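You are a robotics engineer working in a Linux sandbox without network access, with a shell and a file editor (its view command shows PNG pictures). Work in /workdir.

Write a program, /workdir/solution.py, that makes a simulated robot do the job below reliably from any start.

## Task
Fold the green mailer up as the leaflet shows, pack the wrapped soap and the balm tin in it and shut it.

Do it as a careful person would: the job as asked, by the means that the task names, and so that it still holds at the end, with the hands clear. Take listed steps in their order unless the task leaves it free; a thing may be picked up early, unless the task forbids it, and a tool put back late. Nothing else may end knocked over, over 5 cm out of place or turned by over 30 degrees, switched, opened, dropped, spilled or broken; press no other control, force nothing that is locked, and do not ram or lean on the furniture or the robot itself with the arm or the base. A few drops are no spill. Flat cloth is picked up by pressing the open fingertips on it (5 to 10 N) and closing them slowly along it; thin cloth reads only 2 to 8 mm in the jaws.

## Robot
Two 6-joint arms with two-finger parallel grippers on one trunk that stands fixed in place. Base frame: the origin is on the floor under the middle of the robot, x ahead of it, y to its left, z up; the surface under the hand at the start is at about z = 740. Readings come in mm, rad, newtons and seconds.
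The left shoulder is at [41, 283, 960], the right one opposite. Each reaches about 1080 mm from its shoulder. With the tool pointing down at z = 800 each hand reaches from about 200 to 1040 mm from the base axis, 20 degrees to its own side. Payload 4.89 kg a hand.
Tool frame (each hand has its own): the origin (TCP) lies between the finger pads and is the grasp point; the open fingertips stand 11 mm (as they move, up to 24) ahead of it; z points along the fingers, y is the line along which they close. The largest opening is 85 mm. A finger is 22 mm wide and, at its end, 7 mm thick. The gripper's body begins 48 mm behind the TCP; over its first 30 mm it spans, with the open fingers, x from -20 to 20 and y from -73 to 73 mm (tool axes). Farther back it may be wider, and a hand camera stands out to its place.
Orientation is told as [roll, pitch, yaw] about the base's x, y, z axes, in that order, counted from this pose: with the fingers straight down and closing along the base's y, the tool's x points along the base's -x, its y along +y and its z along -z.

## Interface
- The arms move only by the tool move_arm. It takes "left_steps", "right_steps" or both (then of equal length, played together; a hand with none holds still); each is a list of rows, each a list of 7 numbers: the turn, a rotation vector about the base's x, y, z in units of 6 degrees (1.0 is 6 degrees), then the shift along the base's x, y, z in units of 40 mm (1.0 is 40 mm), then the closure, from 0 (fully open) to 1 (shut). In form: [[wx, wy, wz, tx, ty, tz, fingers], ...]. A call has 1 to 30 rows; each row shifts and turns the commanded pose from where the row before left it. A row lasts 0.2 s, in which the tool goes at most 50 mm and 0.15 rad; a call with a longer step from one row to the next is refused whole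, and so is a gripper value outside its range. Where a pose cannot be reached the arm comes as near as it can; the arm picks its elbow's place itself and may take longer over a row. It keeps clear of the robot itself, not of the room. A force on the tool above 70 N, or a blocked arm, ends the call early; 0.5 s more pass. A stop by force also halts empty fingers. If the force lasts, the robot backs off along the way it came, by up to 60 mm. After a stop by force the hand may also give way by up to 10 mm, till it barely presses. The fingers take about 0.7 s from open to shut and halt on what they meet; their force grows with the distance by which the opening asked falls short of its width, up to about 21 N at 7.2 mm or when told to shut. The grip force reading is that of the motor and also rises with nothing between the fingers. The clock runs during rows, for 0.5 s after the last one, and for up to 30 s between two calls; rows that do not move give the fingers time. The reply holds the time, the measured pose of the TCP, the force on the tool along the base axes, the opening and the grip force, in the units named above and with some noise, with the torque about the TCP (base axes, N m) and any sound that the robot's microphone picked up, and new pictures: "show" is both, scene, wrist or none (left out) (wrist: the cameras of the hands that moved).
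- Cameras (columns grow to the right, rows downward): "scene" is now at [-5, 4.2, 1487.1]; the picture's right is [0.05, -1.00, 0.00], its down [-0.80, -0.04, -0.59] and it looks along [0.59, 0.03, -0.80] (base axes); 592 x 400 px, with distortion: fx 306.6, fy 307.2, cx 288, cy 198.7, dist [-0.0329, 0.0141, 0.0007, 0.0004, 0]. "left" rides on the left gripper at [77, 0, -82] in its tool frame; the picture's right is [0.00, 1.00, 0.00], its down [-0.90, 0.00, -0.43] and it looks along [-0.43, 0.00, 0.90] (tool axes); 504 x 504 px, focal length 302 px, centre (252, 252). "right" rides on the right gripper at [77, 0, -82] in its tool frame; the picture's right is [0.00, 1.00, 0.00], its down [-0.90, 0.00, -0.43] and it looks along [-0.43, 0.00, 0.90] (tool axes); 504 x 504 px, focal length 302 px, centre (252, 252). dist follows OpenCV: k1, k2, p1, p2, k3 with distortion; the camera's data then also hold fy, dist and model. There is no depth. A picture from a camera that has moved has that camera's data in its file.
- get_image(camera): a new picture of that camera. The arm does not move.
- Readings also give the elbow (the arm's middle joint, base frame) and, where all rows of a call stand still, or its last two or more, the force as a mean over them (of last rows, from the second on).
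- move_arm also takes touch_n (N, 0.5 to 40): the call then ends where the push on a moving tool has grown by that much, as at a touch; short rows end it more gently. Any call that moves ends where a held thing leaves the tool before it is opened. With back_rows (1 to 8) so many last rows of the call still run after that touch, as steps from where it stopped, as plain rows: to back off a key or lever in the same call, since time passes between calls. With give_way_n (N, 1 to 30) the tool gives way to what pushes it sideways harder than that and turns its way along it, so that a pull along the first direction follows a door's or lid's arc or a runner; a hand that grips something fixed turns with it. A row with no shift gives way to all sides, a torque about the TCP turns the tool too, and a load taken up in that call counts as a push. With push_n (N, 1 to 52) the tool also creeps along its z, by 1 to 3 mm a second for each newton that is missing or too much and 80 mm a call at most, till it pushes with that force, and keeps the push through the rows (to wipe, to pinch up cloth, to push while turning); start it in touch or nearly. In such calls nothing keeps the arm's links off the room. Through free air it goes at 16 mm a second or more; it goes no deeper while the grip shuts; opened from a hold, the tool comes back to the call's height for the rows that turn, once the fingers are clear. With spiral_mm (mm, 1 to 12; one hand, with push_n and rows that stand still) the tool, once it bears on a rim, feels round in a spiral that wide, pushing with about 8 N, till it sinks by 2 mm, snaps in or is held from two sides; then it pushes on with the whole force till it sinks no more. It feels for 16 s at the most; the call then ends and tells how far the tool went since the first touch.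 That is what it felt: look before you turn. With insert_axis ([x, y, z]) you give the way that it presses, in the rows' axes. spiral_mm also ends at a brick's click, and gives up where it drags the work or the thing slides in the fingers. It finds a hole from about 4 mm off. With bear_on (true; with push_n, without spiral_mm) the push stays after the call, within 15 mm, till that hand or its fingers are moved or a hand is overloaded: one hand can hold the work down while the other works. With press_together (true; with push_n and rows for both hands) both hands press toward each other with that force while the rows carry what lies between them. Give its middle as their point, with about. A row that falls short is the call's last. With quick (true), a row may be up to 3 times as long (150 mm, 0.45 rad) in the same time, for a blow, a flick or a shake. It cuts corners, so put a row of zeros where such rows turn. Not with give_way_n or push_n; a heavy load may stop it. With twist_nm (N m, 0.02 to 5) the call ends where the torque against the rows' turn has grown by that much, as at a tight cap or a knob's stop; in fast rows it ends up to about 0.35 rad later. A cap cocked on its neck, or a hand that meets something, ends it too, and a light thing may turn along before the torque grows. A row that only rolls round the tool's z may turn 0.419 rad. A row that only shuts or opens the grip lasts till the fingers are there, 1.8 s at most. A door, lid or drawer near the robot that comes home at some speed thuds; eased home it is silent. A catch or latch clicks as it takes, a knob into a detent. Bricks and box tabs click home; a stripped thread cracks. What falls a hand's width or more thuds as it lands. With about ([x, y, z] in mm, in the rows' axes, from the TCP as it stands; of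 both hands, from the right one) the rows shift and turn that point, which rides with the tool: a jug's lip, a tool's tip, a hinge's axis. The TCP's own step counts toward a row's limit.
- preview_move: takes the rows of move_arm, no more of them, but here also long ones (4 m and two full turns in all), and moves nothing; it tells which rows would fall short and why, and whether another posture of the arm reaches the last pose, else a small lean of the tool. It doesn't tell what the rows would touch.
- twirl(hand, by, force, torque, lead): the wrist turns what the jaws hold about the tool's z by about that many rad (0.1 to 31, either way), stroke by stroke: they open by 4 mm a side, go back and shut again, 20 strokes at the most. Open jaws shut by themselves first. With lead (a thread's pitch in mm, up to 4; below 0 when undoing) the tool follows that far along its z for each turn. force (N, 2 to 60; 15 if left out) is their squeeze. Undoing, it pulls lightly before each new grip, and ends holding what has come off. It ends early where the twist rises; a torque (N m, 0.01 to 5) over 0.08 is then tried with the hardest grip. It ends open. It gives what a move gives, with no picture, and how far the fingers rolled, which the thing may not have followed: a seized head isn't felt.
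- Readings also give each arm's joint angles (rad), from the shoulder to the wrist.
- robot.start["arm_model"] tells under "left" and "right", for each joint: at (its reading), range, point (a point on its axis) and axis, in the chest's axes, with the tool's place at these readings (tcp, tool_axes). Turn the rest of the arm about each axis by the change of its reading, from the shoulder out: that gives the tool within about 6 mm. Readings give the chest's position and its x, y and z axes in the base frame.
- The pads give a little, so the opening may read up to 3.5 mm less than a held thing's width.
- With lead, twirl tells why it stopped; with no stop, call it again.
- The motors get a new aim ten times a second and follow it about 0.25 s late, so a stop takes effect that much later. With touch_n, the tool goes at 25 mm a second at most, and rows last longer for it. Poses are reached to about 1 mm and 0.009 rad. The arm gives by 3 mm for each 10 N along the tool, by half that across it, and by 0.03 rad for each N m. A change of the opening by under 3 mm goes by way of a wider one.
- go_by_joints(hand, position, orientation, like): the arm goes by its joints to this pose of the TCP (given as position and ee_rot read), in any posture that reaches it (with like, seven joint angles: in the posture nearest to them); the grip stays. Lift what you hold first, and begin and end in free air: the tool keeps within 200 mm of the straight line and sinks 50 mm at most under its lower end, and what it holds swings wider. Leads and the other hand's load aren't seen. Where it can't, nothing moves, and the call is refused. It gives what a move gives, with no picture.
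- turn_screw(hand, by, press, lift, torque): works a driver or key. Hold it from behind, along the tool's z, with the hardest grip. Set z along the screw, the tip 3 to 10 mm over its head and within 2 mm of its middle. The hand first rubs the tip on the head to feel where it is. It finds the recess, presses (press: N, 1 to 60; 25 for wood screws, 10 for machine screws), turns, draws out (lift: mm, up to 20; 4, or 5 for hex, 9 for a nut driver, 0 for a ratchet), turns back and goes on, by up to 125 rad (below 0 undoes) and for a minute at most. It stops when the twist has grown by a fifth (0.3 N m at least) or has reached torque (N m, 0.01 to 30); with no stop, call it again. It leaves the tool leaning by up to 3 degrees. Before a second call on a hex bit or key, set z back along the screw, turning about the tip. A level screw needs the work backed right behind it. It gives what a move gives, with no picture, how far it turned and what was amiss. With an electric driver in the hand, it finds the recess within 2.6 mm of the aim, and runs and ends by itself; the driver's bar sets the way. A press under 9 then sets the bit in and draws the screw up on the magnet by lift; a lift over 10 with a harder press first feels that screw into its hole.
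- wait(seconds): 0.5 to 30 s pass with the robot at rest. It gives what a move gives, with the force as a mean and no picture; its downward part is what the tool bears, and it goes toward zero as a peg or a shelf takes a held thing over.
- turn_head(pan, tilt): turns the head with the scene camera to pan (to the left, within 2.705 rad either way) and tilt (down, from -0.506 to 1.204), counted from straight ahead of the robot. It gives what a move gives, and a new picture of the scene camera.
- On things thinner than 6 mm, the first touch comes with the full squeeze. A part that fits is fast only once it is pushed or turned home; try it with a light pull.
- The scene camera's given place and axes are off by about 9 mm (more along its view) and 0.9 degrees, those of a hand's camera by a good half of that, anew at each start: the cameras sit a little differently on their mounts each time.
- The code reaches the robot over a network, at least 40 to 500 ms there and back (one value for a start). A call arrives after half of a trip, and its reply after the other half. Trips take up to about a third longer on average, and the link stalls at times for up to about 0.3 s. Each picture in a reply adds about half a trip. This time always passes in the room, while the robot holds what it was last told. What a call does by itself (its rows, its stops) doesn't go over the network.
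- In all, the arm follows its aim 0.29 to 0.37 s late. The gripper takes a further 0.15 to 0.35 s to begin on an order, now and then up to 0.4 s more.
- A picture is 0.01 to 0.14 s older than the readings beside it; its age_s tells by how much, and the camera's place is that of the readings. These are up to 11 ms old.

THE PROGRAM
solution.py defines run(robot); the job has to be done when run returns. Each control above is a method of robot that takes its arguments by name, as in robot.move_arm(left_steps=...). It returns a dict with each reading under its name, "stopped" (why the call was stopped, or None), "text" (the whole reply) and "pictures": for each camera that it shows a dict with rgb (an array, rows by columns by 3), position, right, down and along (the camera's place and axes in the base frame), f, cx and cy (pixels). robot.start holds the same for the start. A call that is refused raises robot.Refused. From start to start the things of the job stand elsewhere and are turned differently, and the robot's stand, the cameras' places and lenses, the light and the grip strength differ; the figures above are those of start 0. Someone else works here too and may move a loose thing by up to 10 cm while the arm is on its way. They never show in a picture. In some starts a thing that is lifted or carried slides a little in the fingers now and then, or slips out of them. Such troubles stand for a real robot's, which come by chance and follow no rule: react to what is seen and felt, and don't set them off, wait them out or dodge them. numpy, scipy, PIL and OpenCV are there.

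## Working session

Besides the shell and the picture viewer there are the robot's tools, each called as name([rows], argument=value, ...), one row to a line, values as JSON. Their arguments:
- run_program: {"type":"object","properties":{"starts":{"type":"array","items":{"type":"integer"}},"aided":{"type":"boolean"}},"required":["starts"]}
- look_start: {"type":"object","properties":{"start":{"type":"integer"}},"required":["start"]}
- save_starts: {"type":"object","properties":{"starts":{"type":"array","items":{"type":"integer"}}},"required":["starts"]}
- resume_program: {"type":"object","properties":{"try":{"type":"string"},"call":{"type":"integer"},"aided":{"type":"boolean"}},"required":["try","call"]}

Start 0 reads:
clock: 0.0
left_position: [675.7, 200.8, 988.6]
left_ee_rot: [0.0, 0.0, 0.0]
left_ft_force: [-0.5, -0.4, -0.3]
left_moment: [-0.03, -0.02, 0.0]
left_opening: 85.1
left_finger_force: 0.2
left_joint angles: [0.136, 0.403, 0.0, 1.48, 1.883, 1.571, 0.136]
left_elbow: [224.6, 389.7, 1350.4]
right_position: [691.0, -410.2, 1019.7]
right_ee_rot: [0.0, 0.0, 0.0]
right_ft_force: [0.2, 0.0, 0.3]
right_moment: [0.01, 0.03, 0.0]
right_opening: 85.2
right_finger_force: 0.1
right_joint angles: [-0.199, 0.33, 0.0, 1.499, 1.829, 1.571, -0.199]
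right_elbow: [197.0, -439.8, 1360.9]
chest position: [0.1, 0.0, 959.9]
chest axes: [[1.0, 0.0, 0.0], [0.0, 1.0, 0.0], [0.0, 0.0, 1.0]]
head pan, tilt: [0.052, 0.935]
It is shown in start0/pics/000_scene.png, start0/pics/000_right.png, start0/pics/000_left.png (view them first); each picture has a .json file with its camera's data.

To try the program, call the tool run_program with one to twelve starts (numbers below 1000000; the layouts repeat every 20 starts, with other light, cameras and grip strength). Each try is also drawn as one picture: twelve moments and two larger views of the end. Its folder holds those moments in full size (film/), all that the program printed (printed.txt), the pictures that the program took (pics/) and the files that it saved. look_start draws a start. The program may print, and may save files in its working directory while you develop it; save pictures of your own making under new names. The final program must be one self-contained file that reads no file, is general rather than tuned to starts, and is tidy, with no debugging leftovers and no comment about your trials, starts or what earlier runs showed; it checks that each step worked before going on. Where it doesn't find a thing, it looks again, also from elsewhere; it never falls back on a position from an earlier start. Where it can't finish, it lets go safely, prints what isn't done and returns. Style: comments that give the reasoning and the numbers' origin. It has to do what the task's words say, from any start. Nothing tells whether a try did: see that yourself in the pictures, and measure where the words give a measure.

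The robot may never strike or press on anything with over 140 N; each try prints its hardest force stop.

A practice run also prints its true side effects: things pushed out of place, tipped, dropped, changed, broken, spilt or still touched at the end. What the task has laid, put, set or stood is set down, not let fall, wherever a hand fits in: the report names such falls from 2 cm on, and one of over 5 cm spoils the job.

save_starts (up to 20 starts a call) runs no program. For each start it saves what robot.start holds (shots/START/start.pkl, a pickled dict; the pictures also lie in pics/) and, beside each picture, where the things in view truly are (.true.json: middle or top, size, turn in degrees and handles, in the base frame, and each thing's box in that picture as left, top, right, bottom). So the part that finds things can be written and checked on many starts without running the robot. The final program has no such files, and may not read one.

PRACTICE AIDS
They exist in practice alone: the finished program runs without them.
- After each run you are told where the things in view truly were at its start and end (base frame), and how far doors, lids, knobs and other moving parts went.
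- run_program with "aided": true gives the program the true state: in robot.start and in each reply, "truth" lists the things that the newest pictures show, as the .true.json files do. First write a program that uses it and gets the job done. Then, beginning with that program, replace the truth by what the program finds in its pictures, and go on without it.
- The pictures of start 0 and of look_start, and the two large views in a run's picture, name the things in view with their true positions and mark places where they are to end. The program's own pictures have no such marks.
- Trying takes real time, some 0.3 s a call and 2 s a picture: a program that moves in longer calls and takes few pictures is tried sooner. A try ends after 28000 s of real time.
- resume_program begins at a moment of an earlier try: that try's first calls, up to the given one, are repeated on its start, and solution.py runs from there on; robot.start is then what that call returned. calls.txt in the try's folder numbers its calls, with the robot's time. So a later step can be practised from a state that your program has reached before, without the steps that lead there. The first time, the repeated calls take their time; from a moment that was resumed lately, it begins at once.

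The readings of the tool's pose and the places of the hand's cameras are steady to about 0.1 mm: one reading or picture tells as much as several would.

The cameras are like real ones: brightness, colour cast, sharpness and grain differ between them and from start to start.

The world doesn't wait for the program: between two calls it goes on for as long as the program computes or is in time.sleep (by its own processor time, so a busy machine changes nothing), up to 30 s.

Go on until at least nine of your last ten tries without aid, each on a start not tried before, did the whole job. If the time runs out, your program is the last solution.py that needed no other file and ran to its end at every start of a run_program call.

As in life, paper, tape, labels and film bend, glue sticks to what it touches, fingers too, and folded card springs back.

```bash
cd /workdir; ls -laR . | head -50; for f in start0/pics/*.json; do echo $f; cat $f; echo; done; nproc; free -g; python3 -V
```

```text
.:
total 16
drwxr-xr-x  4 agent agent 4096 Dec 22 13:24 .
drwxr-xr-x 22 root  root  4096 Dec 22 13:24 ..
drwxr-xr-x  2 agent agent 4096 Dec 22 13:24 pics
drwxr-xr-x  3 agent agent 4096 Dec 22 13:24 start0

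./pics:
total 8
drwxr-xr-x 2 agent agent 4096 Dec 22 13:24 .
drwxr-xr-x 4 agent agent 4096 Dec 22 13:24 ..

./start0:
total 12
drwxr-xr-x 3 agent agent 4096 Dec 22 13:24 .
drwxr-xr-x 4 agent agent 4096 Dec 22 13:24 ..
drwxr-xr-x 2 agent agent 4096 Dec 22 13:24 pics

./start0/pics:
total 868
drwxr-xr-x 2 agent agent   4096 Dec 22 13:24 .
drwxr-xr-x 3 agent agent   4096 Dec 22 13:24 ..
-rw-r--r-- 1 agent agent    194 Jan  1  1970 000_left.json
-rw-r--r-- 1 agent agent 284549 Jan  1  1970 000_left.png
-rw-r--r-- 1 agent agent    194 Jan  1  1970 000_right.json
-rw-r--r-- 1 agent agent 259776 Jan  1  1970 000_right.png
-rw-r--r-- 1 agent agent    270 Jan  1  1970 000_scene.json
-rw-r--r-- 1 agent agent 318505 Jan  1  1970 000_scene.png
start0/pics/000_left.json
{"position": [598.1, 200.9, 1070.6], "right": [0.0005, 1.0, 0.0002], "down": [0.9024, -0.0005, 0.4309], "along": [0.4309, -0.0001, -0.9024], "f": 301.9, "cx": 252.0, "cy": 252.0, "age_s": 0.024}
start0/pics/000_right.json
{"position": [614.1, -409.7, 1101.1], "right": [0.0005, 1.0, 0.0006], "down": [0.9026, -0.0007, 0.4306], "along": [0.4306, 0.0003, -0.9026], "f": 301.9, "cx": 252.0, "cy": 252.0, "age_s": 0.038}
start0/pics/000_scene.json
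{"position": [-5.0, 4.2, 1487.1], "right": [0.0523, -0.9986, 0.0], "down": [-0.8034, -0.0421, -0.594], "along": [0.5932, 0.0311, -0.8045], "f": 306.6, "cx": 288.0, "cy": 198.7, "fy": 307.2, "dist": [-0.0329, 0.0141, 0.0007, 0.0004, 0], "model": "radial", "age_s": 0.046}
2
               total        used        free      shared  buff/cache   available
Mem:               3           0           3           0           0           3
Swap:              0           0           0
Python 3.13.15
```

View /workdir/start0/pics/000_scene.png

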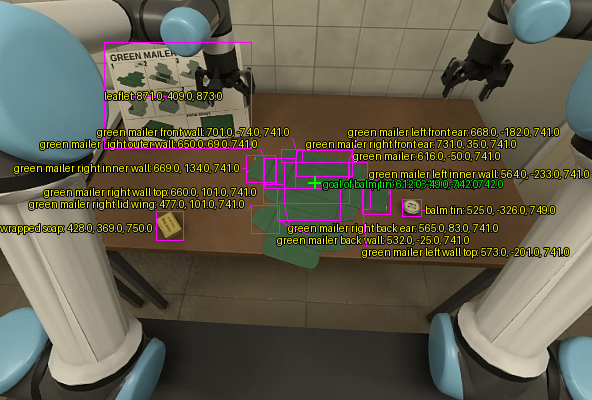

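View /workdir/start0/pics/000_right.png

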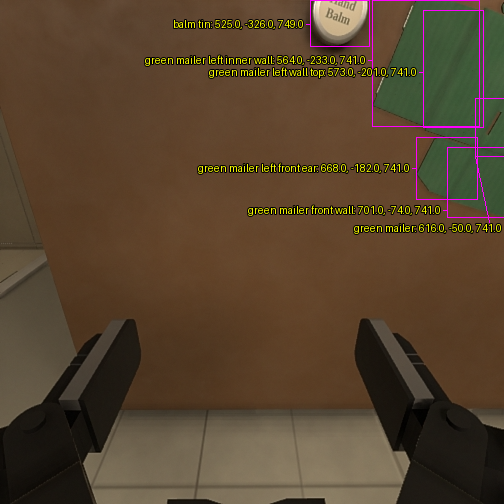

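View /workdir/start0/pics/000_left.png

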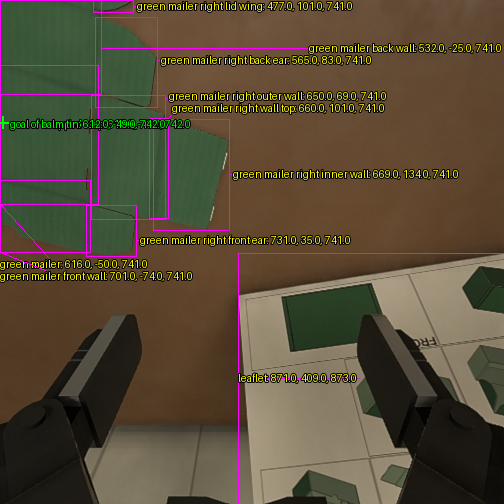

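save_starts(starts=[0,1,2,3,4,5,6,7,8,9,10,11,12,13,14,15,16,17,18,19])

```text
shots/0: start.pkl, pics/000_scene.true.json, pics/000_right.true.json, pics/000_left.true.json
shots/1: start.pkl, pics/000_scene.true.json, pics/000_right.true.json, pics/000_left.true.json
shots/2: start.pkl, pics/000_scene.true.json, pics/000_right.true.json, pics/000_left.true.json
shots/3: start.pkl, pics/000_scene.true.json, pics/000_right.true.json, pics/000_left.true.json
shots/4: start.pkl, pics/000_scene.true.json, pics/000_right.true.json, pics/000_left.true.json
shots/5: start.pkl, pics/000_scene.true.json, pics/000_right.true.json, pics/000_left.true.json
shots/6: start.pkl, pics/000_scene.true.json, pics/000_right.true.json, pics/000_left.true.json
shots/7: start.pkl, pics/000_scene.true.json, pics/000_right.true.json, pics/000_left.true.json
shots/8: start.pkl, pics/000_scene.true.json, pics/000_right.true.json, pics/000_left.true.json
shots/9: start.pkl, pics/000_scene.true.json, pics/000_right.true.json, pics/000_left.true.json
shots/10: start.pkl, pics/000_scene.true.json, pics/000_right.true.json, pics/000_left.true.json
shots/11: start.pkl, pics/000_scene.true.json, pics/000_right.true.json, pics/000_left.true.json
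shots/12: start.pkl, pics/000_scene.true.json, pics/000_right.true.json, pics/000_left.true.json
shots/13: start.pkl, pics/000_scene.true.json, pics/000_right.true.json, pics/000_left.true.json
shots/14: start.pkl, pics/000_scene.true.json, pics/000_right.true.json, pics/000_left.true.json
shots/15: start.pkl, pics/000_scene.true.json, pics/000_right.true.json, pics/000_left.true.json
shots/16: start.pkl, pics/000_scene.true.json, pics/000_right.true.json, pics/000_left.true.json
shots/17: start.pkl, pics/000_scene.true.json, pics/000_right.true.json, pics/000_left.true.json
shots/18: start.pkl, pics/000_scene.true.json, pics/000_right.true.json, pics/000_left.true.json
shots/19: start.pkl, pics/000_scene.true.json, pics/000_right.true.json, pics/000_left.true.json
```

```bash
cd /workdir; ls -R shots/0; cat shots/0/pics/000_scene.true.json; python3 -c "
import pickle
d=pickle.load(open('shots/0/start.pkl','rb'))
for k,v in d.items():
    if k=='pictures':
        for c,p in v.items(): print(c,{a:(b if a!='rgb' else b.shape) for a,b in p.items()})
    else: print(k,repr(v))
"; pip list 2>/dev/null
```

```text
shots/0:
pics
start.pkl

shots/0/pics:
000_left.json
000_left.png
000_left.true.json
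000_right.json
000_right.png
000_right.true.json
000_scene.json
000_scene.png
000_scene.true.json
{"time_s": 0.0, "things": [{"name": "green mailer", "centre": [616.0, -50.0, 741.0], "size": [181.0, 112.0, 2.0], "yaw": 74.0, "tilt": 0, "foot_top_z": [740.0, 742.0], "box": [284, 162, 349, 203]}, {"name": "wrapped soap", "centre": [428.0, 369.0, 750.0], "size": [75.0, 48.0, 20.0], "yaw": 40.0, "tilt": 0, "foot_top_z": [740.0, 760.0], "box": [156, 211, 183, 240]}, {"name": "green mailer inside", "top": [612.0, -49.0, 742.0], "size": [142.0, 86.0], "yaw": 74.0}, {"name": "balm tin", "centre": [525.0, -326.0, 749.0], "size": [52.0, 52.0, 18.0], "yaw": 74.0, "tilt": 0, "foot_top_z": [740.0, 758.0], "box": [402, 199, 421, 216]}, {"name": "green mailer right inner wall", "centre": [669.0, 134.0, 741.0], "handles": [[676.0, 157.0, 741.0]], "moves": "turns", "axis": [0.96, -0.28, 0.0], "pivot": [660.0, 104.0, 741.0], "now": 0.0, "shut_open": [90.0, 0.0], "box": [246, 155, 275, 182]}, {"name": "green mailer right wall top", "centre": [660.0, 101.0, 741.0], "moves": "turns", "axis": [0.96, -0.28, 0.0], "pivot": [659.0, 99.0, 741.0], "now": 0.0, "shut_open": [90.0, 0.0], "box": [263, 158, 276, 182]}, {"name": "green mailer right outer wall", "centre": [650.0, 69.0, 741.0], "moves": "turns", "axis": [0.96, -0.28, 0.0], "pivot": [641.0, 38.0, 741.0], "now": -0.0, "shut_open": [90.0, 0.0], "box": [264, 158, 295, 188]}, {"name": "green mailer right back ear", "centre": [565.0, 83.0, 741.0], "handles": [[574.0, 100.0, 741.0]], "moves": "turns", "axis": [0.96, -0.28, 0.0], "pivot": [556.0, 60.0, 741.0], "now": 0.0, "shut_open": [90.0, 0.0], "box": [263, 184, 284, 203]}, {"name": "green mailer right front ear", "centre": [731.0, 35.0, 741.0], "handles": [[732.0, 55.0, 741.0]], "moves": "turns",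 "axis": [0.96, -0.28, 0.0], "pivot": [726.0, 11.0, 741.0], "now": -0.0, "shut_open": [90.0, 0.0], "box": [281, 149, 302, 162]}, {"name": "leaflet", "centre": [871.0, 409.0, 873.0], "size": [420.0, 193.0, 265.0], "yaw": -79.0, "tilt": 0, "foot_top_z": [740.0, 1005.0], "box": [104, 42, 251, 148]}, {"name": "green mailer right lid wing", "centre": [477.0, 101.0, 741.0], "handles": [[473.0, 127.0, 741.0]], "moves": "turns", "axis": [0.96, -0.28, 0.0], "pivot": [472.0, 78.0, 741.0], "now": 0.0, "shut_open": [90.0, 0.0], "box": [251, 205, 279, 233]}, {"name": "green mailer left inner wall", "centre": [564.0, -233.0, 741.0], "handles": [[557.0, -256.0, 741.0]], "moves": "turns", "axis": [-0.96, 0.28, 0.0], "pivot": [572.0, -203.0, 741.0], "now": 0.0, "shut_open": [90.0, 0.0], "box": [363, 182, 390, 214]}, {"name": "green mailer left front ear", "centre": [668.0, -182.0, 741.0], "handles": [[659.0, -200.0, 741.0]], "moves": "turns", "axis": [-0.96, 0.28, 0.0], "pivot": [677.0, -159.0, 741.0], "now": -0.0, "shut_open": [90.0, 0.0], "box": [348, 162, 367, 179]}, {"name": "green mailer back wall", "centre": [532.0, -25.0, 741.0], "moves": "turns", "axis": [0.28, 0.96, 0.0], "pivot": [563.0, -34.0, 741.0], "now": -0.0, "shut_open": [90.0, 0.0], "box": [277, 188, 340, 220]}, {"name": "green mailer left wall top", "centre": [573.0, -201.0, 741.0], "moves": "turns", "axis": [-0.96, 0.28, 0.0], "pivot": [574.0, -198.0, 741.0], "now": 0.0, "shut_open": [90.0, 0.0], "box": [362, 182, 370, 209]}, {"name": "green mailer front wall", "centre": [701.0, -74.0, 741.0], "moves": "turns", "axis": [-0.28, -0.96, 0.0], "pivot": [670.0, -65.0, 741.0], "now": 0.0, "shut_open": [90.0, 0.0], "box": [296, 150, 352, 176]}]}stopped None
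text 'clock: 0.0\nleft_position: [675.7, 200.8, 988.6]\nleft_ee_rot: [0.0, 0.0, 0.0]\nleft_ft_force: [-0.5, -0.4, -0.3]\nleft_moment: [-0.03, -0.02, 0.0]\nleft_opening: 85.1\nleft_finger_force: 0.2\nleft_joint angles: [0.136, 0.403, 0.0, 1.48, 1.883, 1.571, 0.136]\nleft_elbow: [224.6, 389.7, 1350.4]\nright_position: [691.0, -410.2, 1019.7]\nright_ee_rot: [0.0, 0.0, 0.0]\nright_ft_force: [0.2, 0.0, 0.3]\nright_moment: [0.01, 0.03, 0.0]\nright_opening: 85.2\nright_finger_force: 0.1\nright_joint angles: [-0.199, 0.33, 0.0, 1.499, 1.829, 1.571, -0.199]\nright_elbow: [197.0, -439.8, 1360.9]\nchest position: [0.1, 0.0, 959.9]\nchest axes: [[1.0, 0.0, 0.0], [0.0, 1.0, 0.0], [0.0, 0.0, 1.0]]\nhead pan, tilt: [0.052, 0.935]'
clock 0.0
left_position [675.7, 200.8, 988.6]
left_ee_rot [0.0, 0.0, 0.0]
left_ft_force [-0.5, -0.4, -0.3]
left_moment [-0.03, -0.02, 0.0]
left_opening 85.1
left_finger_force 0.2
left_joint angles [0.136, 0.403, 0.0, 1.48, 1.883, 1.571, 0.136]
left_elbow [224.6, 389.7, 1350.4]
right_position [691.0, -410.2, 1019.7]
right_ee_rot [0.0, 0.0, 0.0]
right_ft_force [0.2, 0.0, 0.3]
right_moment [0.01, 0.03, 0.0]
right_opening 85.2
right_finger_force 0.1
right_joint angles [-0.199, 0.33, 0.0, 1.499, 1.829, 1.571, -0.199]
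right_elbow [197.0, -439.8, 1360.9]
chest position [0.1, 0.0, 959.9]
chest axes [[1.0, 0.0, 0.0], [0.0, 1.0, 0.0], [0.0, 0.0, 1.0]]
head pan, tilt [0.052, 0.935]
scene {'position': array([  -5. ,    4.2, 1487.1]), 'right': array([ 0.0523, -0.9986,  0.    ]), 'down': array([-0.8034, -0.0421, -0.594 ]), 'along': array([ 0.5932,  0.0311, -0.8045]), 'f': 306.6, 'cx': 288.0, 'cy': 198.7, 'fy': 307.2, 'dist': array([-0.0329,  0.0141,  0.0007,  0.0004,  0.    ]), 'model': 'radial', 'age_s': 0.046, 'rgb': (400, 592, 3)}
right {'position': array([ 614.1, -409.7, 1101.1]), 'right': array([5.e-04, 1.e+00, 6.e-04]), 'down': array([ 9.026e-01, -7.000e-04,  4.306e-01]), 'along': array([ 4.306e-01,  3.000e-04, -9.026e-01]), 'f': 301.9, 'cx': 252.0, 'cy': 252.0, 'age_s': 0.038, 'rgb': (504, 504, 3)}
left {'position': array([ 598.1,  200.9, 1070.6]), 'right': array([5.e-04, 1.e+00, 2.e-04]), 'down': array([ 9.024e-01, -5.000e-04,  4.309e-01]), 'along': array([ 4.309e-01, -1.000e-04, -9.024e-01]), 'f': 301.9, 'cx': 252.0, 'cy': 252.0, 'age_s': 0.024, 'rgb': (504, 504, 3)}
arm_model {'left': {'at': [0.13544, 0.40265, 0.0, 1.48056, 1.88338, 1.57045, 0.13544], 'range': [[-2.96706, 2.96706], [-1.65806, 1.95477], [0.0, 0.0], [0.03491, 2.86234], [-1.15192, 4.76475], [-2.96706, 2.96706], [-3.05433, 3.05433]], 'point': [[60.0, 420.0, 0.0], [41.4, 283.3, 0.0], [41.4, 283.3, 0.0], [224.1, 390.6, 391.0], [593.7, 340.3, 270.6], [576.5, 214.4, 270.6], [675.6, 200.9, 170.6]], 'axis': [[0.0, 0.0, -1.0], [0.1349, 0.9909, 0.0], [0.0, 0.0, 0.0], [0.1349, 0.9909, 0.0], [-0.1349, -0.9909, 0.0], [0.9909, -0.1349, 0.0002], [-0.0001, 0.0003, 1.0]], 'slides': [False, False, False, False, False, False, False], 'tcp': [675.7, 200.8, 28.5], 'tool_axes': [[-1.0, 0.0, -0.0001], [0.0, 1.0, -0.0003], [0.0001, -0.0003,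 -1.0]]}, 'right': {'at': [-0.19844, 0.33022, 0.0, 1.49941, 1.82963, 1.5708, -0.19844], 'range': [[-2.96706, 2.96706], [-1.65806, 1.95477], [0.0, 0.0], [0.03491, 2.86234], [-1.15192, 4.76475], [-2.96706, 2.96706], [-3.05433, 3.05433]], 'point': [[60.0, -420.0, 0.0], [87.2, -284.7, 0.0], [87.2, -284.7, 0.0], [196.5, -440.3, 402.0], [568.0, -515.0, 301.7], [593.0, -390.5, 301.7], [691.1, -410.3, 201.7]], 'axis': [[0.0, 0.0, 1.0], [0.1972, 0.9804, 0.0], [0.0, 0.0, 0.0], [0.1972, 0.9804, 0.0], [-0.1972, -0.9804, 0.0], [-0.9804, 0.1972, 0.0], [0.0, 0.0, -1.0]], 'slides': [False, False, False, False, False, False, False], 'tcp': [691.1, -410.2, 59.7], 'tool_axes': [[-1.0, 0.0, 0.0], [0.0, 1.0, 0.0], [0.0, 0.0, -1.0]]}}
```

```bash
cd /workdir; python3 -c "
import json,glob,pickle
import numpy as np
from PIL import Image
ims=[]
for s in range(20):
    T={}
    for c in ['scene','left','right']:
        for t in json.load(open(f'shots/{s}/pics/000_{c}.true.json'))['things']:
            T[t['name']]=t
    d=pickle.load(open(f'shots/{s}/start.pkl','rb'))
    print(s, d['left_position'],d['right_position'],d['chest position'], d['head pan, tilt'])
    for n,t in T.items():
        if 'size' in t: print('   ',n,t.get('centre',t.get('top')),t['size'],t['yaw'],t.get('foot_top_z'))
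    ims.append(d['pictures']['scene']['rgb'])
for k in range(2):
    a=np.vstack([np.hstack(ims[k*10+i*3:k*10+i*3+3]) for i in range(3)])
    Image.fromarray(a).save(f'/tmp/m{k}.png')
"; python3 -c "import mujoco" ; python3 -c "import cv2,scipy,numpy;print(cv2.__version__,scipy.__version__,numpy.__version__)"; python3 -c "import matplotlib"
```

```text
0 [675.7, 200.8, 988.6] [691.0, -410.2, 1019.7] [0.1, 0.0, 959.9] [0.052, 0.935]
    green mailer [616.0, -50.0, 741.0] [181.0, 112.0, 2.0] 74.0 [740.0, 742.0]
    wrapped soap [428.0, 369.0, 750.0] [75.0, 48.0, 20.0] 40.0 [740.0, 760.0]
    green mailer inside [612.0, -49.0, 742.0] [142.0, 86.0] 74.0 None
    balm tin [525.0, -326.0, 749.0] [52.0, 52.0, 18.0] 74.0 [740.0, 758.0]
    leaflet [871.0, 409.0, 873.0] [420.0, 193.0, 265.0] -79.0 [740.0, 1005.0]
1 [614.9, 72.9, 1005.1] [485.3, -364.7, 1043.1] [0.0, 0.0, 960.1] [-0.117, 0.997]
    green mailer [446.0, -177.0, 741.0] [181.0, 112.0, 2.0] 35.0 [740.0, 742.0]
    wrapped soap [516.0, 253.0, 750.0] [75.0, 48.0, 20.0] -177.0 [740.0, 760.0]
    green mailer inside [444.0, -174.0, 742.0] [142.0, 86.0] 35.0 None
    balm tin [519.0, -487.0, 749.0] [52.0, 52.0, 18.0] -77.0 [740.0, 758.0]
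    leaflet [839.0, 250.0, 873.0] [420.0, 193.0, 265.0] -85.0 [740.0, 1005.0]
2 [538.5, 266.5, 1052.2] [538.5, -155.6, 1065.3] [0.0, -0.0, 960.0] [0.124, 0.848]
    green mailer [620.0, 14.0, 741.0] [181.0, 112.0, 2.0] 142.0 [740.0, 742.0]
    wrapped soap [702.0, 352.0, 750.0] [75.0, 48.0, 20.0] -64.0 [740.0, 760.0]
    green mailer inside [618.0, 11.0, 742.0] [142.0, 86.0] 142.0 None
    balm tin [821.0, -192.0, 749.0] [52.0, 52.0, 18.0] 92.0 [740.0, 758.0]
3 [551.5, 98.8, 1034.9] [579.4, -428.8, 1081.6] [0.0, 0.1, 959.9] [-0.339, 0.932]
    green mailer [631.0, -170.0, 741.0] [181.0, 112.0, 2.0] -35.0 [740.0, 742.0]
    wrapped soap [486.0, 57.0, 750.0] [75.0, 48.0, 20.0] 161.0 [740.0, 760.0]
    green mailer inside [633.0, -166.0, 742.0] [142.0, 86.0] -35.0 None
    balm tin [626.0, -440.0, 749.0] [52.0, 52.0, 18.0] 42.0 [740.0, 758.0]
4 [553.4, 87.7, 1001.7] [580.8, -496.9, 982.9] [0.0, -0.2, 960.0] [-0.29, 1.035]
    green mailer [504.0, -154.0, 741.0] [181.0, 112.0, 2.0] -23.0 [740.0, 742.0]
    wrapped soap [422.0, 154.0, 750.0] [75.0, 48.0, 20.0] 59.0 [740.0, 760.0]
    green mailer inside [506.0, -151.0, 742.0] [142.0, 86.0] -23.0 None
    balm tin [337.0, -281.0, 749.0] [52.0, 52.0, 18.0] -16.0 [740.0, 758.0]
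5 [510.2, 311.0, 1077.8] [653.1, -129.4, 983.0] [-0.2, 0.0, 960.0] [0.115, 0.843]
    green mailer [637.0, 135.0, 741.0] [181.0, 112.0, 2.0] 177.0 [740.0, 742.0]
    wrapped soap [677.0, 443.0, 750.0] [75.0, 48.0, 20.0] -173.0 [740.0, 760.0]
    green mailer inside [637.0, 131.0, 742.0] [142.0, 86.0] 177.0 None
    balm tin [627.0, -234.0, 749.0] [52.0, 52.0, 18.0] 80.0 [740.0, 758.0]
6 [586.2, 140.4, 976.5] [555.3, -273.4, 1051.1] [0.1, 0.1, 959.9] [-0.162, 1.0]
    green mailer [522.0, -26.0, 741.0] [181.0, 112.0, 2.0] -82.0 [740.0, 742.0]
    wrapped soap [431.0, 236.0, 750.0] [75.0, 48.0, 20.0] -143.0 [740.0, 760.0]
    green mailer inside [526.0, -26.0, 742.0] [142.0, 86.0] -82.0 None
    balm tin [432.0, -361.0, 749.0] [52.0, 52.0, 18.0] -90.0 [740.0, 758.0]
7 [615.5, 373.0, 974.7] [550.8, -102.6, 998.1] [-0.0, -0.0, 960.1] [0.019, 0.881]
    green mailer [653.0, 157.0, 741.0] [181.0, 112.0, 2.0] -131.0 [740.0, 742.0]
    wrapped soap [598.0, 389.0, 750.0] [75.0, 48.0, 20.0] 39.0 [740.0, 760.0]
    green mailer inside [656.0, 155.0, 742.0] [142.0, 86.0] -131.0 None
    balm tin [569.0, -237.0, 749.0] [52.0, 52.0, 18.0] -54.0 [740.0, 758.0]
8 [616.7, 433.8, 1049.3] [619.0, -135.5, 1047.9] [0.1, -0.0, 959.9] [0.178, 0.874]
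    green mailer [636.0, 109.0, 741.0] [181.0, 112.0, 2.0] -151.0 [740.0, 742.0]
    wrapped soap [526.0, 391.0, 750.0] [75.0, 48.0, 20.0] 51.0 [740.0, 760.0]
    green mailer inside [638.0, 105.0, 742.0] [142.0, 86.0] -151.0 None
    balm tin [625.0, -194.0, 749.0] [52.0, 52.0, 18.0] 120.0 [740.0, 758.0]
    leaflet [934.0, 493.0, 873.0] [420.0, 193.0, 265.0] -83.0 [740.0, 1005.0]
9 [511.0, 230.2, 1077.8] [668.2, -282.8, 990.3] [0.1, -0.0, 960.0] [0.038, 0.901]
    green mailer [588.0, 13.0, 741.0] [181.0, 112.0, 2.0] -106.0 [740.0, 742.0]
    wrapped soap [618.0, 370.0, 750.0] [75.0, 48.0, 20.0] -75.0 [740.0, 760.0]
    green mailer inside [592.0, 12.0, 742.0] [142.0, 86.0] -106.0 None
    balm tin [582.0, -242.0, 749.0] [52.0, 52.0, 18.0] 21.0 [740.0, 758.0]
10 [601.5, 194.2, 985.4] [572.9, -265.9, 1046.9] [0.0, -0.1, 960.1] [-0.058, 0.967]
    green mailer [473.0, -90.0, 741.0] [181.0, 112.0, 2.0] -75.0 [740.0, 742.0]
    wrapped soap [512.0, 346.0, 750.0] [75.0, 48.0, 20.0] 94.0 [740.0, 760.0]
    green mailer inside [477.0, -89.0, 742.0] [142.0, 86.0] -75.0 None
    balm tin [527.0, -399.0, 749.0] [52.0, 52.0, 18.0] -146.0 [740.0, 758.0]
    leaflet [805.0, 392.0, 873.0] [420.0, 193.0, 265.0] -92.0 [740.0, 1005.0]
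11 [533.3, 172.7, 1076.9] [659.4, -376.8, 1069.6] [-0.1, -0.1, 960.0] [0.082, 1.028]
    green mailer [556.0, -95.0, 741.0] [181.0, 112.0, 2.0] -80.0 [740.0, 742.0]
    wrapped soap [473.0, 327.0, 750.0] [75.0, 48.0, 20.0] 81.0 [740.0, 760.0]
    green mailer inside [560.0, -94.0, 742.0] [142.0, 86.0] -80.0 None
    balm tin [388.0, -345.0, 749.0] [52.0, 52.0, 18.0] 124.0 [740.0, 758.0]
12 [492.3, 350.3, 1015.2] [539.3, -152.6, 1081.2] [0.1, -0.0, 960.2] [0.195, 0.625]
    green mailer [688.0, 77.0, 741.0] [181.0, 112.0, 2.0] -105.0 [740.0, 742.0]
    wrapped soap [688.0, 414.0, 750.0] [75.0, 48.0, 20.0] 155.0 [740.0, 760.0]
    green mailer inside [692.0, 76.0, 742.0] [142.0, 86.0] -105.0 None
    balm tin [762.0, -152.0, 749.0] [52.0, 52.0, 18.0] -16.0 [740.0, 758.0]
13 [525.3, 311.9, 1055.6] [538.4, -155.6, 1069.3] [0.1, -0.0, 960.0] [0.122, 0.946]
    green mailer [527.0, 81.0, 741.0] [181.0, 112.0, 2.0] -168.0 [740.0, 742.0]
    wrapped soap [525.0, 337.0, 750.0] [75.0, 48.0, 20.0] -128.0 [740.0, 760.0]
    green mailer inside [528.0, 77.0, 742.0] [142.0, 86.0] -168.0 None
    balm tin [529.0, -277.0, 749.0] [52.0, 52.0, 18.0] -46.0 [740.0, 758.0]
    leaflet [825.0, 404.0, 873.0] [420.0, 193.0, 265.0] -94.0 [740.0, 1005.0]
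14 [549.8, 259.3, 1053.5] [577.5, -248.1, 1081.7] [-0.1, -0.1, 960.0] [0.052, 0.881]
    green mailer [584.0, -52.0, 741.0] [181.0, 112.0, 2.0] 23.0 [740.0, 742.0]
    wrapped soap [499.0, 351.0, 750.0] [75.0, 48.0, 20.0] 61.0 [740.0, 760.0]
    green mailer inside [583.0, -48.0, 742.0] [142.0, 86.0] 23.0 None
    balm tin [753.0, -229.0, 749.0] [52.0, 52.0, 18.0] -87.0 [740.0, 758.0]
    leaflet [859.0, 355.0, 873.0] [420.0, 193.0, 265.0] -75.0 [740.0, 1005.0]
15 [632.1, 468.7, 987.6] [545.3, -130.1, 1056.1] [-0.0, 0.1, 960.0] [-0.051, 0.958]
    green mailer [572.0, 152.0, 741.0] [181.0, 112.0, 2.0] 171.0 [740.0, 742.0]
    wrapped soap [540.0, 345.0, 750.0] [75.0, 48.0, 20.0] 174.0 [740.0, 760.0]
    green mailer inside [571.0, 148.0, 742.0] [142.0, 86.0] 171.0 None
    balm tin [516.0, -283.0, 749.0] [52.0, 52.0, 18.0] 145.0 [740.0, 758.0]
    leaflet [883.0, 413.0, 873.0] [420.0, 193.0, 265.0] -93.0 [740.0, 1005.0]
16 [505.6, 241.9, 1080.8] [648.8, -282.6, 987.4] [0.0, 0.0, 960.0] [-0.113, 0.916]
    green mailer [563.0, 19.0, 741.0] [181.0, 112.0, 2.0] 157.0 [740.0, 742.0]
    wrapped soap [469.0, 270.0, 750.0] [75.0, 48.0, 20.0] -118.0 [740.0, 760.0]
    green mailer inside [561.0, 15.0, 742.0] [142.0, 86.0] 157.0 None
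    balm tin [709.0, -375.0, 749.0] [52.0, 52.0, 18.0] -162.0 [740.0, 758.0]
17 [565.2, 364.4, 1007.3] [535.1, -167.0, 974.1] [0.3, 0.1, 959.9] [0.183, 0.913]
    green mailer [533.0, 85.0, 741.0] [181.0, 112.0, 2.0] -104.0 [740.0, 742.0]
    wrapped soap [609.0, 376.0, 750.0] [75.0, 48.0, 20.0] 128.0 [740.0, 760.0]
    green mailer inside [537.0, 84.0, 742.0] [142.0, 86.0] -104.0 None
    balm tin [676.0, -230.0, 749.0] [52.0, 52.0, 18.0] 102.0 [740.0, 758.0]
18 [540.4, 148.7, 1061.4] [638.2, -422.1, 1039.1] [-0.0, 0.1, 960.0] [-0.113, 0.967]
    green mailer [517.0, -81.0, 741.0] [181.0, 112.0, 2.0] 18.0 [740.0, 742.0]
    wrapped soap [597.0, 311.0, 750.0] [75.0, 48.0, 20.0] -71.0 [740.0, 760.0]
    green mailer inside [516.0, -78.0, 742.0] [142.0, 86.0] 18.0 None
    balm tin [462.0, -315.0, 749.0] [52.0, 52.0, 18.0] -75.0 [740.0, 758.0]
    leaflet [846.0, 260.0, 873.0] [420.0, 193.0, 265.0] -103.0 [740.0, 1005.0]
19 [551.1, 101.3, 1021.6] [640.3, -465.4, 1069.7] [-0.1, 0.0, 960.0] [-0.185, 1.026]
    green mailer [441.0, -97.0, 741.0] [181.0, 112.0, 2.0] -127.0 [740.0, 742.0]
    wrapped soap [487.0, 280.0, 750.0] [75.0, 48.0, 20.0] -167.0 [740.0, 760.0]
    green mailer inside [445.0, -100.0, 742.0] [142.0, 86.0] -127.0 None
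    balm tin [375.0, -429.0, 749.0] [52.0, 52.0, 18.0] 52.0 [740.0, 758.0]
    leaflet [790.0, 312.0, 873.0] [420.0, 193.0, 265.0] -74.0 [740.0, 1005.0]
4.12.0 1.16.1 2.3.5Traceback (most recent call last):
  File "<string>", line 1, in <module>
    import matplotlib
ModuleNotFoundError: No module named 'matplotlib'
```

View /tmp/m0.png

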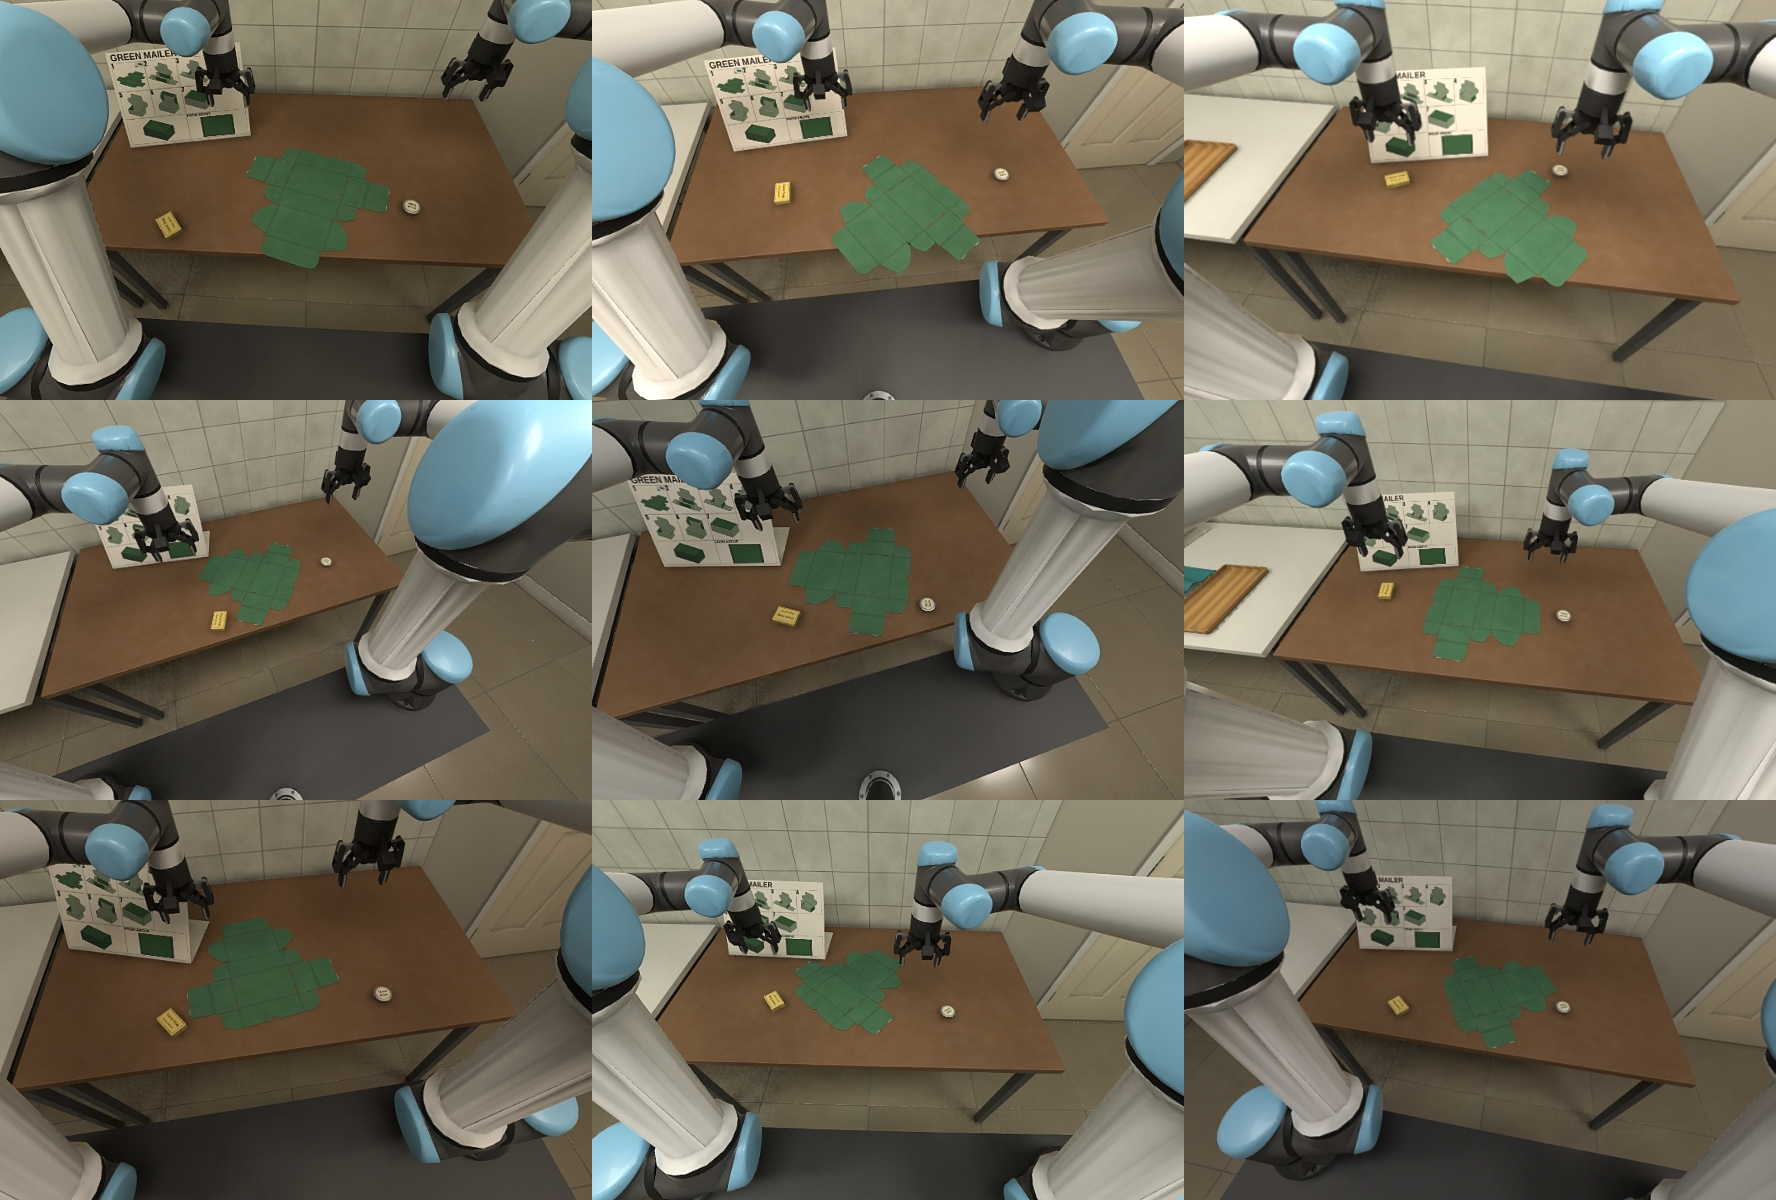

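```bash
cd /workdir; mkdir -p dev; cat > dev/base.py <<'EOF'
import numpy as np, cv2, pickle
from scipy.spatial.transform import Rotation as Rot, Slerp
np.set_printoptions(suppress=True, precision=1, linewidth=200)
R0 = np.diag([-1., 1., -1.])
def rot(axis, deg):
    a = {'x':(1,0,0),'y':(0,1,0),'z':(0,0,1)}[axis] if isinstance(axis,str) else axis
    a = np.array(a,float); a/=np.linalg.norm(a)
    return Rot.from_rotvec(a*np.radians(deg)).as_matrix()
class Arms:
    def __init__(s, robot):
        s.r = robot; s.last = robot.start; s.p={}; s.R={}; s.g={}
        for h in ('left','right'):
            s.sync(h); s.g[h] = float(np.clip(1-s.last[h+'_opening']/85,0,1))
            if s.g[h]>0.97: s.g[h]=1.
    def meas(s,h):
        return np.array(s.last[h+'_position'],float), Rot.from_euler('xyz', s.last[h+'_ee_rot']).as_matrix()@R0
    def sync(s,h):
        s.p[h], s.R[h] = s.meas(h)
    def go(s, v=40, w=0.14, n=None, hold=0, **kw):
        goals={h:kw.pop(h) for h in ('left','right') if h in kw}
        N=1
        for h,(p,R,g) in list(goals.items()):
            p=s.p[h] if p is None else np.array(p,float); R=s.R[h] if R is None else R; g=s.g[h] if g is None else g
            goals[h]=(p,R,g)
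            N=max(N,int(np.ceil(np.linalg.norm(p-s.p[h])/v)),int(np.ceil(Rot.from_matrix(R@s.R[h].T).magnitude()/w)))
        if n: N=max(N,n)
        rows={}
        for h,(p,R,g) in goals.items():
            wv=Rot.from_matrix(R@s.R[h].T).as_rotvec()/N/np.radians(6); t=(p-s.p[h])/N/40
            rows[h+'_steps']=[[*map(float,wv),*map(float,t),float(g)]]*N+[[0,0,0,0,0,0,float(g)]]*hold
            s.p[h],s.R[h],s.g[h]=p,R,g
        for i in range(0,N+hold,30):
            s.last=s.r.move_arm(**{k:x[i:i+30] for k,x in rows.items()},**kw)
            if s.last['stopped']:
                print('STOPPED',s.last['stopped'])
                for h in goals: s.sync(h)
                break
        return s.last
EOF
cat dev/base.py > solution.py; cat >> solution.py <<'EOF'
def run(robot):
    A=Arms(robot)
    r=A.go(left=([620,380,930],rot('z',11)@rot('y',-45),None), right=([680,-100,1000],R0,None), show='both')
    print(r['text']); print(r.keys()); print(r.get('truth'))
    for p in ([700,460,900],[740,290,900],[690,460,850],[730,290,850]):
        r=A.go(left=(p,None,None), show='wrist')
    A.go(left=([600,400,1000],R0,None))
    for p in ([560,-30,1050],[600,-200,820],[700,-150,820],[520,-150,820],[400,0,830],[460,-80,820]):
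        r=A.go(right=(p,R0,None), show='wrist')
    r=A.go(right=([600,-100,900],R0,1),left=([560,120,900],rot('z',-90)@rot('y',-64),None), show='both')
    r=A.go(right=([600,-100,900],rot('z',90)@R0,1),left=(None,None,None), show='both')
    r=A.go(right=([600,-100,900],rot('z',90)@R0,0),left=(None,None,None),hold=5, show='both')
    print(r['text'])
EOF
sed -i "s/rot('y',-45),None/rot('y',-45)@R0,None/; s/rot('y',-64),None/rot('y',-64)@R0,None/" solution.py
```

```text
(no output)
```

run_program(starts=[0], aided=true)

```text
start 0: the program ran to its end; ended at 34 s after 15 calls; force stops 0; side effects: none; picture: runs/002_start0/film.png
truly, at the start (base frame, mm): green mailer middle [616.0, -50.0, 741.0], turned 74.0 degrees; wrapped soap middle [428.0, 369.0, 750.0], turned 40.0 degrees; green mailer inside top [612.0, -49.0, 742.0], turned 74.0 degrees; balm tin middle [525.0, -326.0, 749.0], turned 74.0 degrees; green mailer right inner wall middle [669.0, 134.0, 741.0], turned to 0.0 degrees (shut 90.0, open 0.0); green mailer right wall top middle [660.0, 101.0, 741.0], turned to 0.0 degrees (shut 90.0, open 0.0); green mailer right outer wall middle [650.0, 69.0, 741.0], turned to -0.0 degrees (shut 90.0, open 0.0); green mailer right back ear middle [565.0, 83.0, 741.0], turned to 0.0 degrees (shut 90.0, open 0.0); green mailer right front ear middle [731.0, 35.0, 741.0], turned to -0.0 degrees (shut 90.0, open 0.0); leaflet middle [871.0, 409.0, 873.0], turned -79.0 degrees; green mailer right lid wing middle [477.0, 101.0, 741.0], turned to 0.0 degrees (shut 90.0, open 0.0); green mailer left inner wall middle [564.0, -233.0, 741.0], turned to 0.0 degrees (shut 90.0, open 0.0); green mailer left front ear middle [668.0,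 -182.0, 741.0], turned to -0.0 degrees (shut 90.0, open 0.0); green mailer back wall middle [532.0, -25.0, 741.0], turned to -0.0 degrees (shut 90.0, open 0.0); green mailer left wall top middle [573.0, -201.0, 741.0], turned to 0.0 degrees (shut 90.0, open 0.0); green mailer front wall middle [701.0, -74.0, 741.0], turned to 0.0 degrees (shut 90.0, open 0.0)
truly, at the end (base frame, mm): green mailer middle [616.0, -50.0, 741.0], turned 74.0 degrees; wrapped soap middle [428.0, 369.0, 750.0], turned 40.0 degrees; green mailer inside top [612.0, -49.0, 742.0], turned 74.0 degrees; balm tin middle [525.0, -326.0, 749.0], turned 74.0 degrees; green mailer right back ear middle [565.0, 83.0, 741.0], turned to 0.0 degrees (shut 90.0, open 0.0); green mailer left outer wall middle [582.0, -168.0, 741.0], turned to -0.0 degrees (shut 90.0, open 0.0); green mailer right lid wing middle [477.0, 101.0, 741.0], turned to 0.0 degrees (shut 90.0, open 0.0); green mailer back wall middle [532.0, -25.0, 741.0], turned to -0.0 degrees (shut 90.0, open 0.0); green mailer front wall middle [701.0, -74.0, 741.0], turned to 0.0 degrees (shut 90.0, open 0.0); green mailer left back ear middle [502.0, -135.0, 741.0], turned to 0.0 degrees (shut 90.0, open 0.0); green mailer left wall top middle [573.0, -201.0, 741.0], turned to 0.0 degrees (shut 90.0, open 0.0); green mailer right wall top middle [660.0, 101.0, 741.0], turned to 0.0 degrees (shut 90.0, open 0.0); green mailer left front ear middle [668.0, -182.0, 741.0], turned to -0.0 degrees (shut 90.0, open 0.0); green mailer right outer wall middle [650.0, 69.0, 741.0], turned to -0.0 degrees (shut 90.0, open 0.0); green mailer right inner wall middle [669.0, 134.0, 741.0], turned to 0.0 degrees (shut 90.0, open 0.0); green mailer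 left inner wall middle [564.0, -233.0, 741.0], turned to 0.0 degrees (shut 90.0, open 0.0)
truly, parts that move: green mailer right inner wall turns from 90 (shut) to 0 (open) degrees: 0 at the start, 0 to 0 on the way, 0 at the end; green mailer right wall top turns from 90 (shut) to 0 (open) degrees: 0 at the start, 0 to 0 on the way, 0 at the end; green mailer right outer wall turns from 90 (shut) to 0 (open) degrees: -0 at the start, -0 to -0 on the way, -0 at the end; green mailer right back ear turns from 90 (shut) to 0 (open) degrees: 0 at the start, 0 to 0 on the way, 0 at the end; green mailer right front ear turns from 90 (shut) to 0 (open) degrees: -0 at the start, -0 to -0 on the way, -0 at the end; green mailer right lid wing turns from 90 (shut) to 0 (open) degrees: 0 at the start, 0 to 0 on the way, 0 at the end; green mailer left inner wall turns from 90 (shut) to 0 (open) degrees: 0 at the start, 0 to 0 on the way, 0 at the end; green mailer left front ear turns from 90 (shut) to 0 (open) degrees: -0 at the start, -0 to -0 on the way, -0 at the end
55.0, 741.0]], 'moves': 'turns', 'axis': [0.96, -0.28, 0.0], 'pivot': [726.0, 11.0, 741.0], 'now': -0.0, 'shut_open': [90.0, 0.0]}, {'name': 'green mailer left wall top', 'centre': [573.0, -201.0, 741.0], 'moves': 'turns', 'axis': [-0.96, 0.28, 0.0], 'pivot': [574.0, -198.0, 741.0], 'now': 0.0, 'shut_open': [90.0, 0.0]}, {'name': 'green mailer back wall', 'centre': [532.0, -25.0, 741.0], 'moves': 'turns', 'axis': [0.28, 0.96, 0.0], 'pivot': [563.0, -34.0, 741.0], 'now': -0.0, 'shut_open': [90.0, 0.0]}, {'name': 'green mailer right outer wall', 'centre': [650.0, 69.0, 741.0], 'moves': 'turns', 'axis': [0.96, -0.28, 0.0], 'pivot': [641.0, 38.0, 741.0], 'now': -0.0, 'shut_open': [90.0, 0.0]}, {'name': 'green mailer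 left inner wall', 'centre': [564.0, -233.0, 741.0], 'handles': [[557.0, -256.0, 741.0]], 'moves': 'turns', 'axis': [-0.96, 0.28, 0.0], 'pivot': [572.0, -203.0, 741.0], 'now': 0.0, 'shut_open': [90.0, 0.0]}, {'name': 'green mailer right inner wall', 'centre': [669.0, 134.0, 741.0], 'handles': [[676.0, 157.0, 741.0]], 'moves': 'turns', 'axis': [0.96, -0.28, 0.0], 'pivot': [660.0, 104.0, 741.0], 'now': 0.0, 'shut_open': [90.0, 0.0]}, {'name': 'green mailer left back ear', 'centre': [502.0, -135.0, 741.0], 'handles': [[500.0, -154.0, 741.0]], 'moves': 'turns', 'axis': [-0.96, 0.28, 0.0], 'pivot': [507.0, -110.0, 741.0], 'now': 0.0, 'shut_open': [90.0, 0.0]}, {'name': 'green mailer right wall top', 'centre': [660.0, 101.0, 741.0], 'moves': 'turns', 'axis': [0.96, -0.28, 0.0], 'pivot': [659.0, 99.0, 741.0], 'now': 0.0, 'shut_open': [90.0, 0.0]}]
clock: 34.0
left_position: [558.1, 120.3, 901.0]
left_ee_rot: [0.005, -1.12, -1.573]
left_ft_force: [1.4, -0.8, -0.3]
left_mean force: [0.04, -0.01, 0.02]
left_moment: [-0.02, -0.01, -0.01]
left_opening: 85.1
left_finger_force: 0.0
left_joint angles: [-0.106, 0.405, 0.0, 2.14, 2.339, 0.461, -1.803]
left_elbow: [227.3, 433.7, 1351.6]
right_position: [600.0, -99.1, 899.4]
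right_ee_rot: [0.003, -0.002, 1.569]
right_ft_force: [0.1, -0.2, -0.3]
right_mean force: [-0.04, 0.08, -0.01]
right_moment: [-0.03, 0.01, -0.04]
right_opening: 85.1
right_finger_force: 0.1
right_joint angles: [0.321, 0.436, 0.0, 1.681, 2.114, 1.569, -1.248]
right_elbow: [227.1, -355.7, 1342.5]
left joints allow a turn about the tool's z of: [1.222, -4.887]
right joints allow a turn about the tool's z of: [4.189, -1.745]
chest position: [0.1, 0.0, 959.9]
chest axes: [[1.0, 0.0, 0.0], [0.0, 1.0, 0.0], [0.0, 0.0, 1.0]]
head pan, tilt: [0.052, 0.935]
```

```bash
cd /workdir; ls runs/002_start0 runs/002_start0/*/; cat runs/002_start0/calls.txt | cut -c1-200; head -c 1500 runs/002_start0/printed.txt
```

```text
runs/002_start0:
calls.txt
film
film.png
pics
printed.txt
solution.py

runs/002_start0/film/:
00_0s.png
01_3s.png
02_3s.png
03_9s.png
04_15s.png
05_21s.png
06_21s.png
07_28s.png
08_31s.png
09_34s.png
10_34s.png
11_34s.png

runs/002_start0/pics/:
000_left.json
000_left.png
000_right.json
000_right.png
000_scene.json
000_scene.png
001_left.json
001_left.png
001_right.json
001_right.png
001_scene.json
001_scene.png
002_left.json
002_left.png
003_left.json
003_left.png
004_left.json
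004_left.png
006_left.json
006_left.png
008_right.json
008_right.png
010_right.json
010_right.png
011_right.json
011_right.png
012_right.json
012_right.png
014_right.json
014_right.png
015_right.json
015_right.png
016_left.json
016_left.png
016_right.json
016_right.png
016_scene.json
016_scene.png
017_left.json
017_left.png
017_right.json
017_right.png
017_scene.json
017_scene.png
018_left.json
018_left.png
018_right.json
018_right.png
018_scene.json
018_scene.png
1 3.2 s move_arm
2 4.8 s move_arm
3 6.7 s move_arm
4 8.5 s move_arm
5 10.3 s move_arm
6 12.4 s move_arm
7 14.9 s move_arm
8 17.3 s move_arm
9 18.8 s move_arm
10 20.6 s move_arm
11 22.4 s move_arm
12 23.9 s move_arm
13 27.7 s move_arm
14 31.0 s move_arm
15 34.0 s move_arm
clock: 3.2
left_position: [619.8, 380.3, 929.9]
left_ee_rot: [-0.004, -0.785, 0.192]
left_ft_force: [0.2, 0.2, -0.3]
left_moment: [0.0, -0.01, 0.02]
left_opening: 85.1
left_finger_force: 0.2
left_joint angles: [-0.162, 0.26, 0.0, 2.361, 3.407, 1.587, 0.021]
left_elbow: [172.3, 431.9, 1372.3]
right_position: [679.6, -100.5, 1000.5]
right_ee_rot: [0.0, 0.0, 0.0]
right_ft_force: [0.2, 0.0, 0.2]
right_moment: [0.02, 0.0, 0.0]
right_opening: 85.2
right_finger_force: 0.1
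right_joint angles: [0.283, 0.497, 0.0, 1.307, 1.805, 1.571, 0.283]
right_elbow: [251.8, -355.7, 1333.4]
left joints allow a turn about the tool's z of: [2.967, -2.967]
right joints allow a turn about the tool's z of: [2.793, -3.316]
chest position: [0.1, 0.0, 959.9]
chest axes: [[1.0, 0.0, 0.0], [0.0, 1.0, 0.0], [0.0, 0.0, 1.0]]
head pan, tilt: [0.052, 0.935]
dict_keys(['stopped', 'text', 'clock', 'left_position', 'left_ee_rot', 'left_ft_force', 'left_moment', 'left_opening', 'left_finger_force', 'left_joint angles', 'left_elbow', 'right_position', 'right_ee_rot', 'right_ft_force', 'right_moment', 'right_opening', 'right_finger_force', 'right_joint angles', 'right_elbow', "left joints allow a turn about the tool's z of", "right joints allow a turn about the tool's z of", 'chest position', 'chest axes', 'head pan, tilt', 'truth', 'pictures'])
[{'name': 'green mailer', 'centre': [616.0, -50.0, 741.0], 'size': [181.0, 112.0, 2.0], 'yaw': 74.0, 'tilt': 0, 'foot_top_z': [740.0, 742.0]}, {'name': 'wrapped soap', 'centre
```

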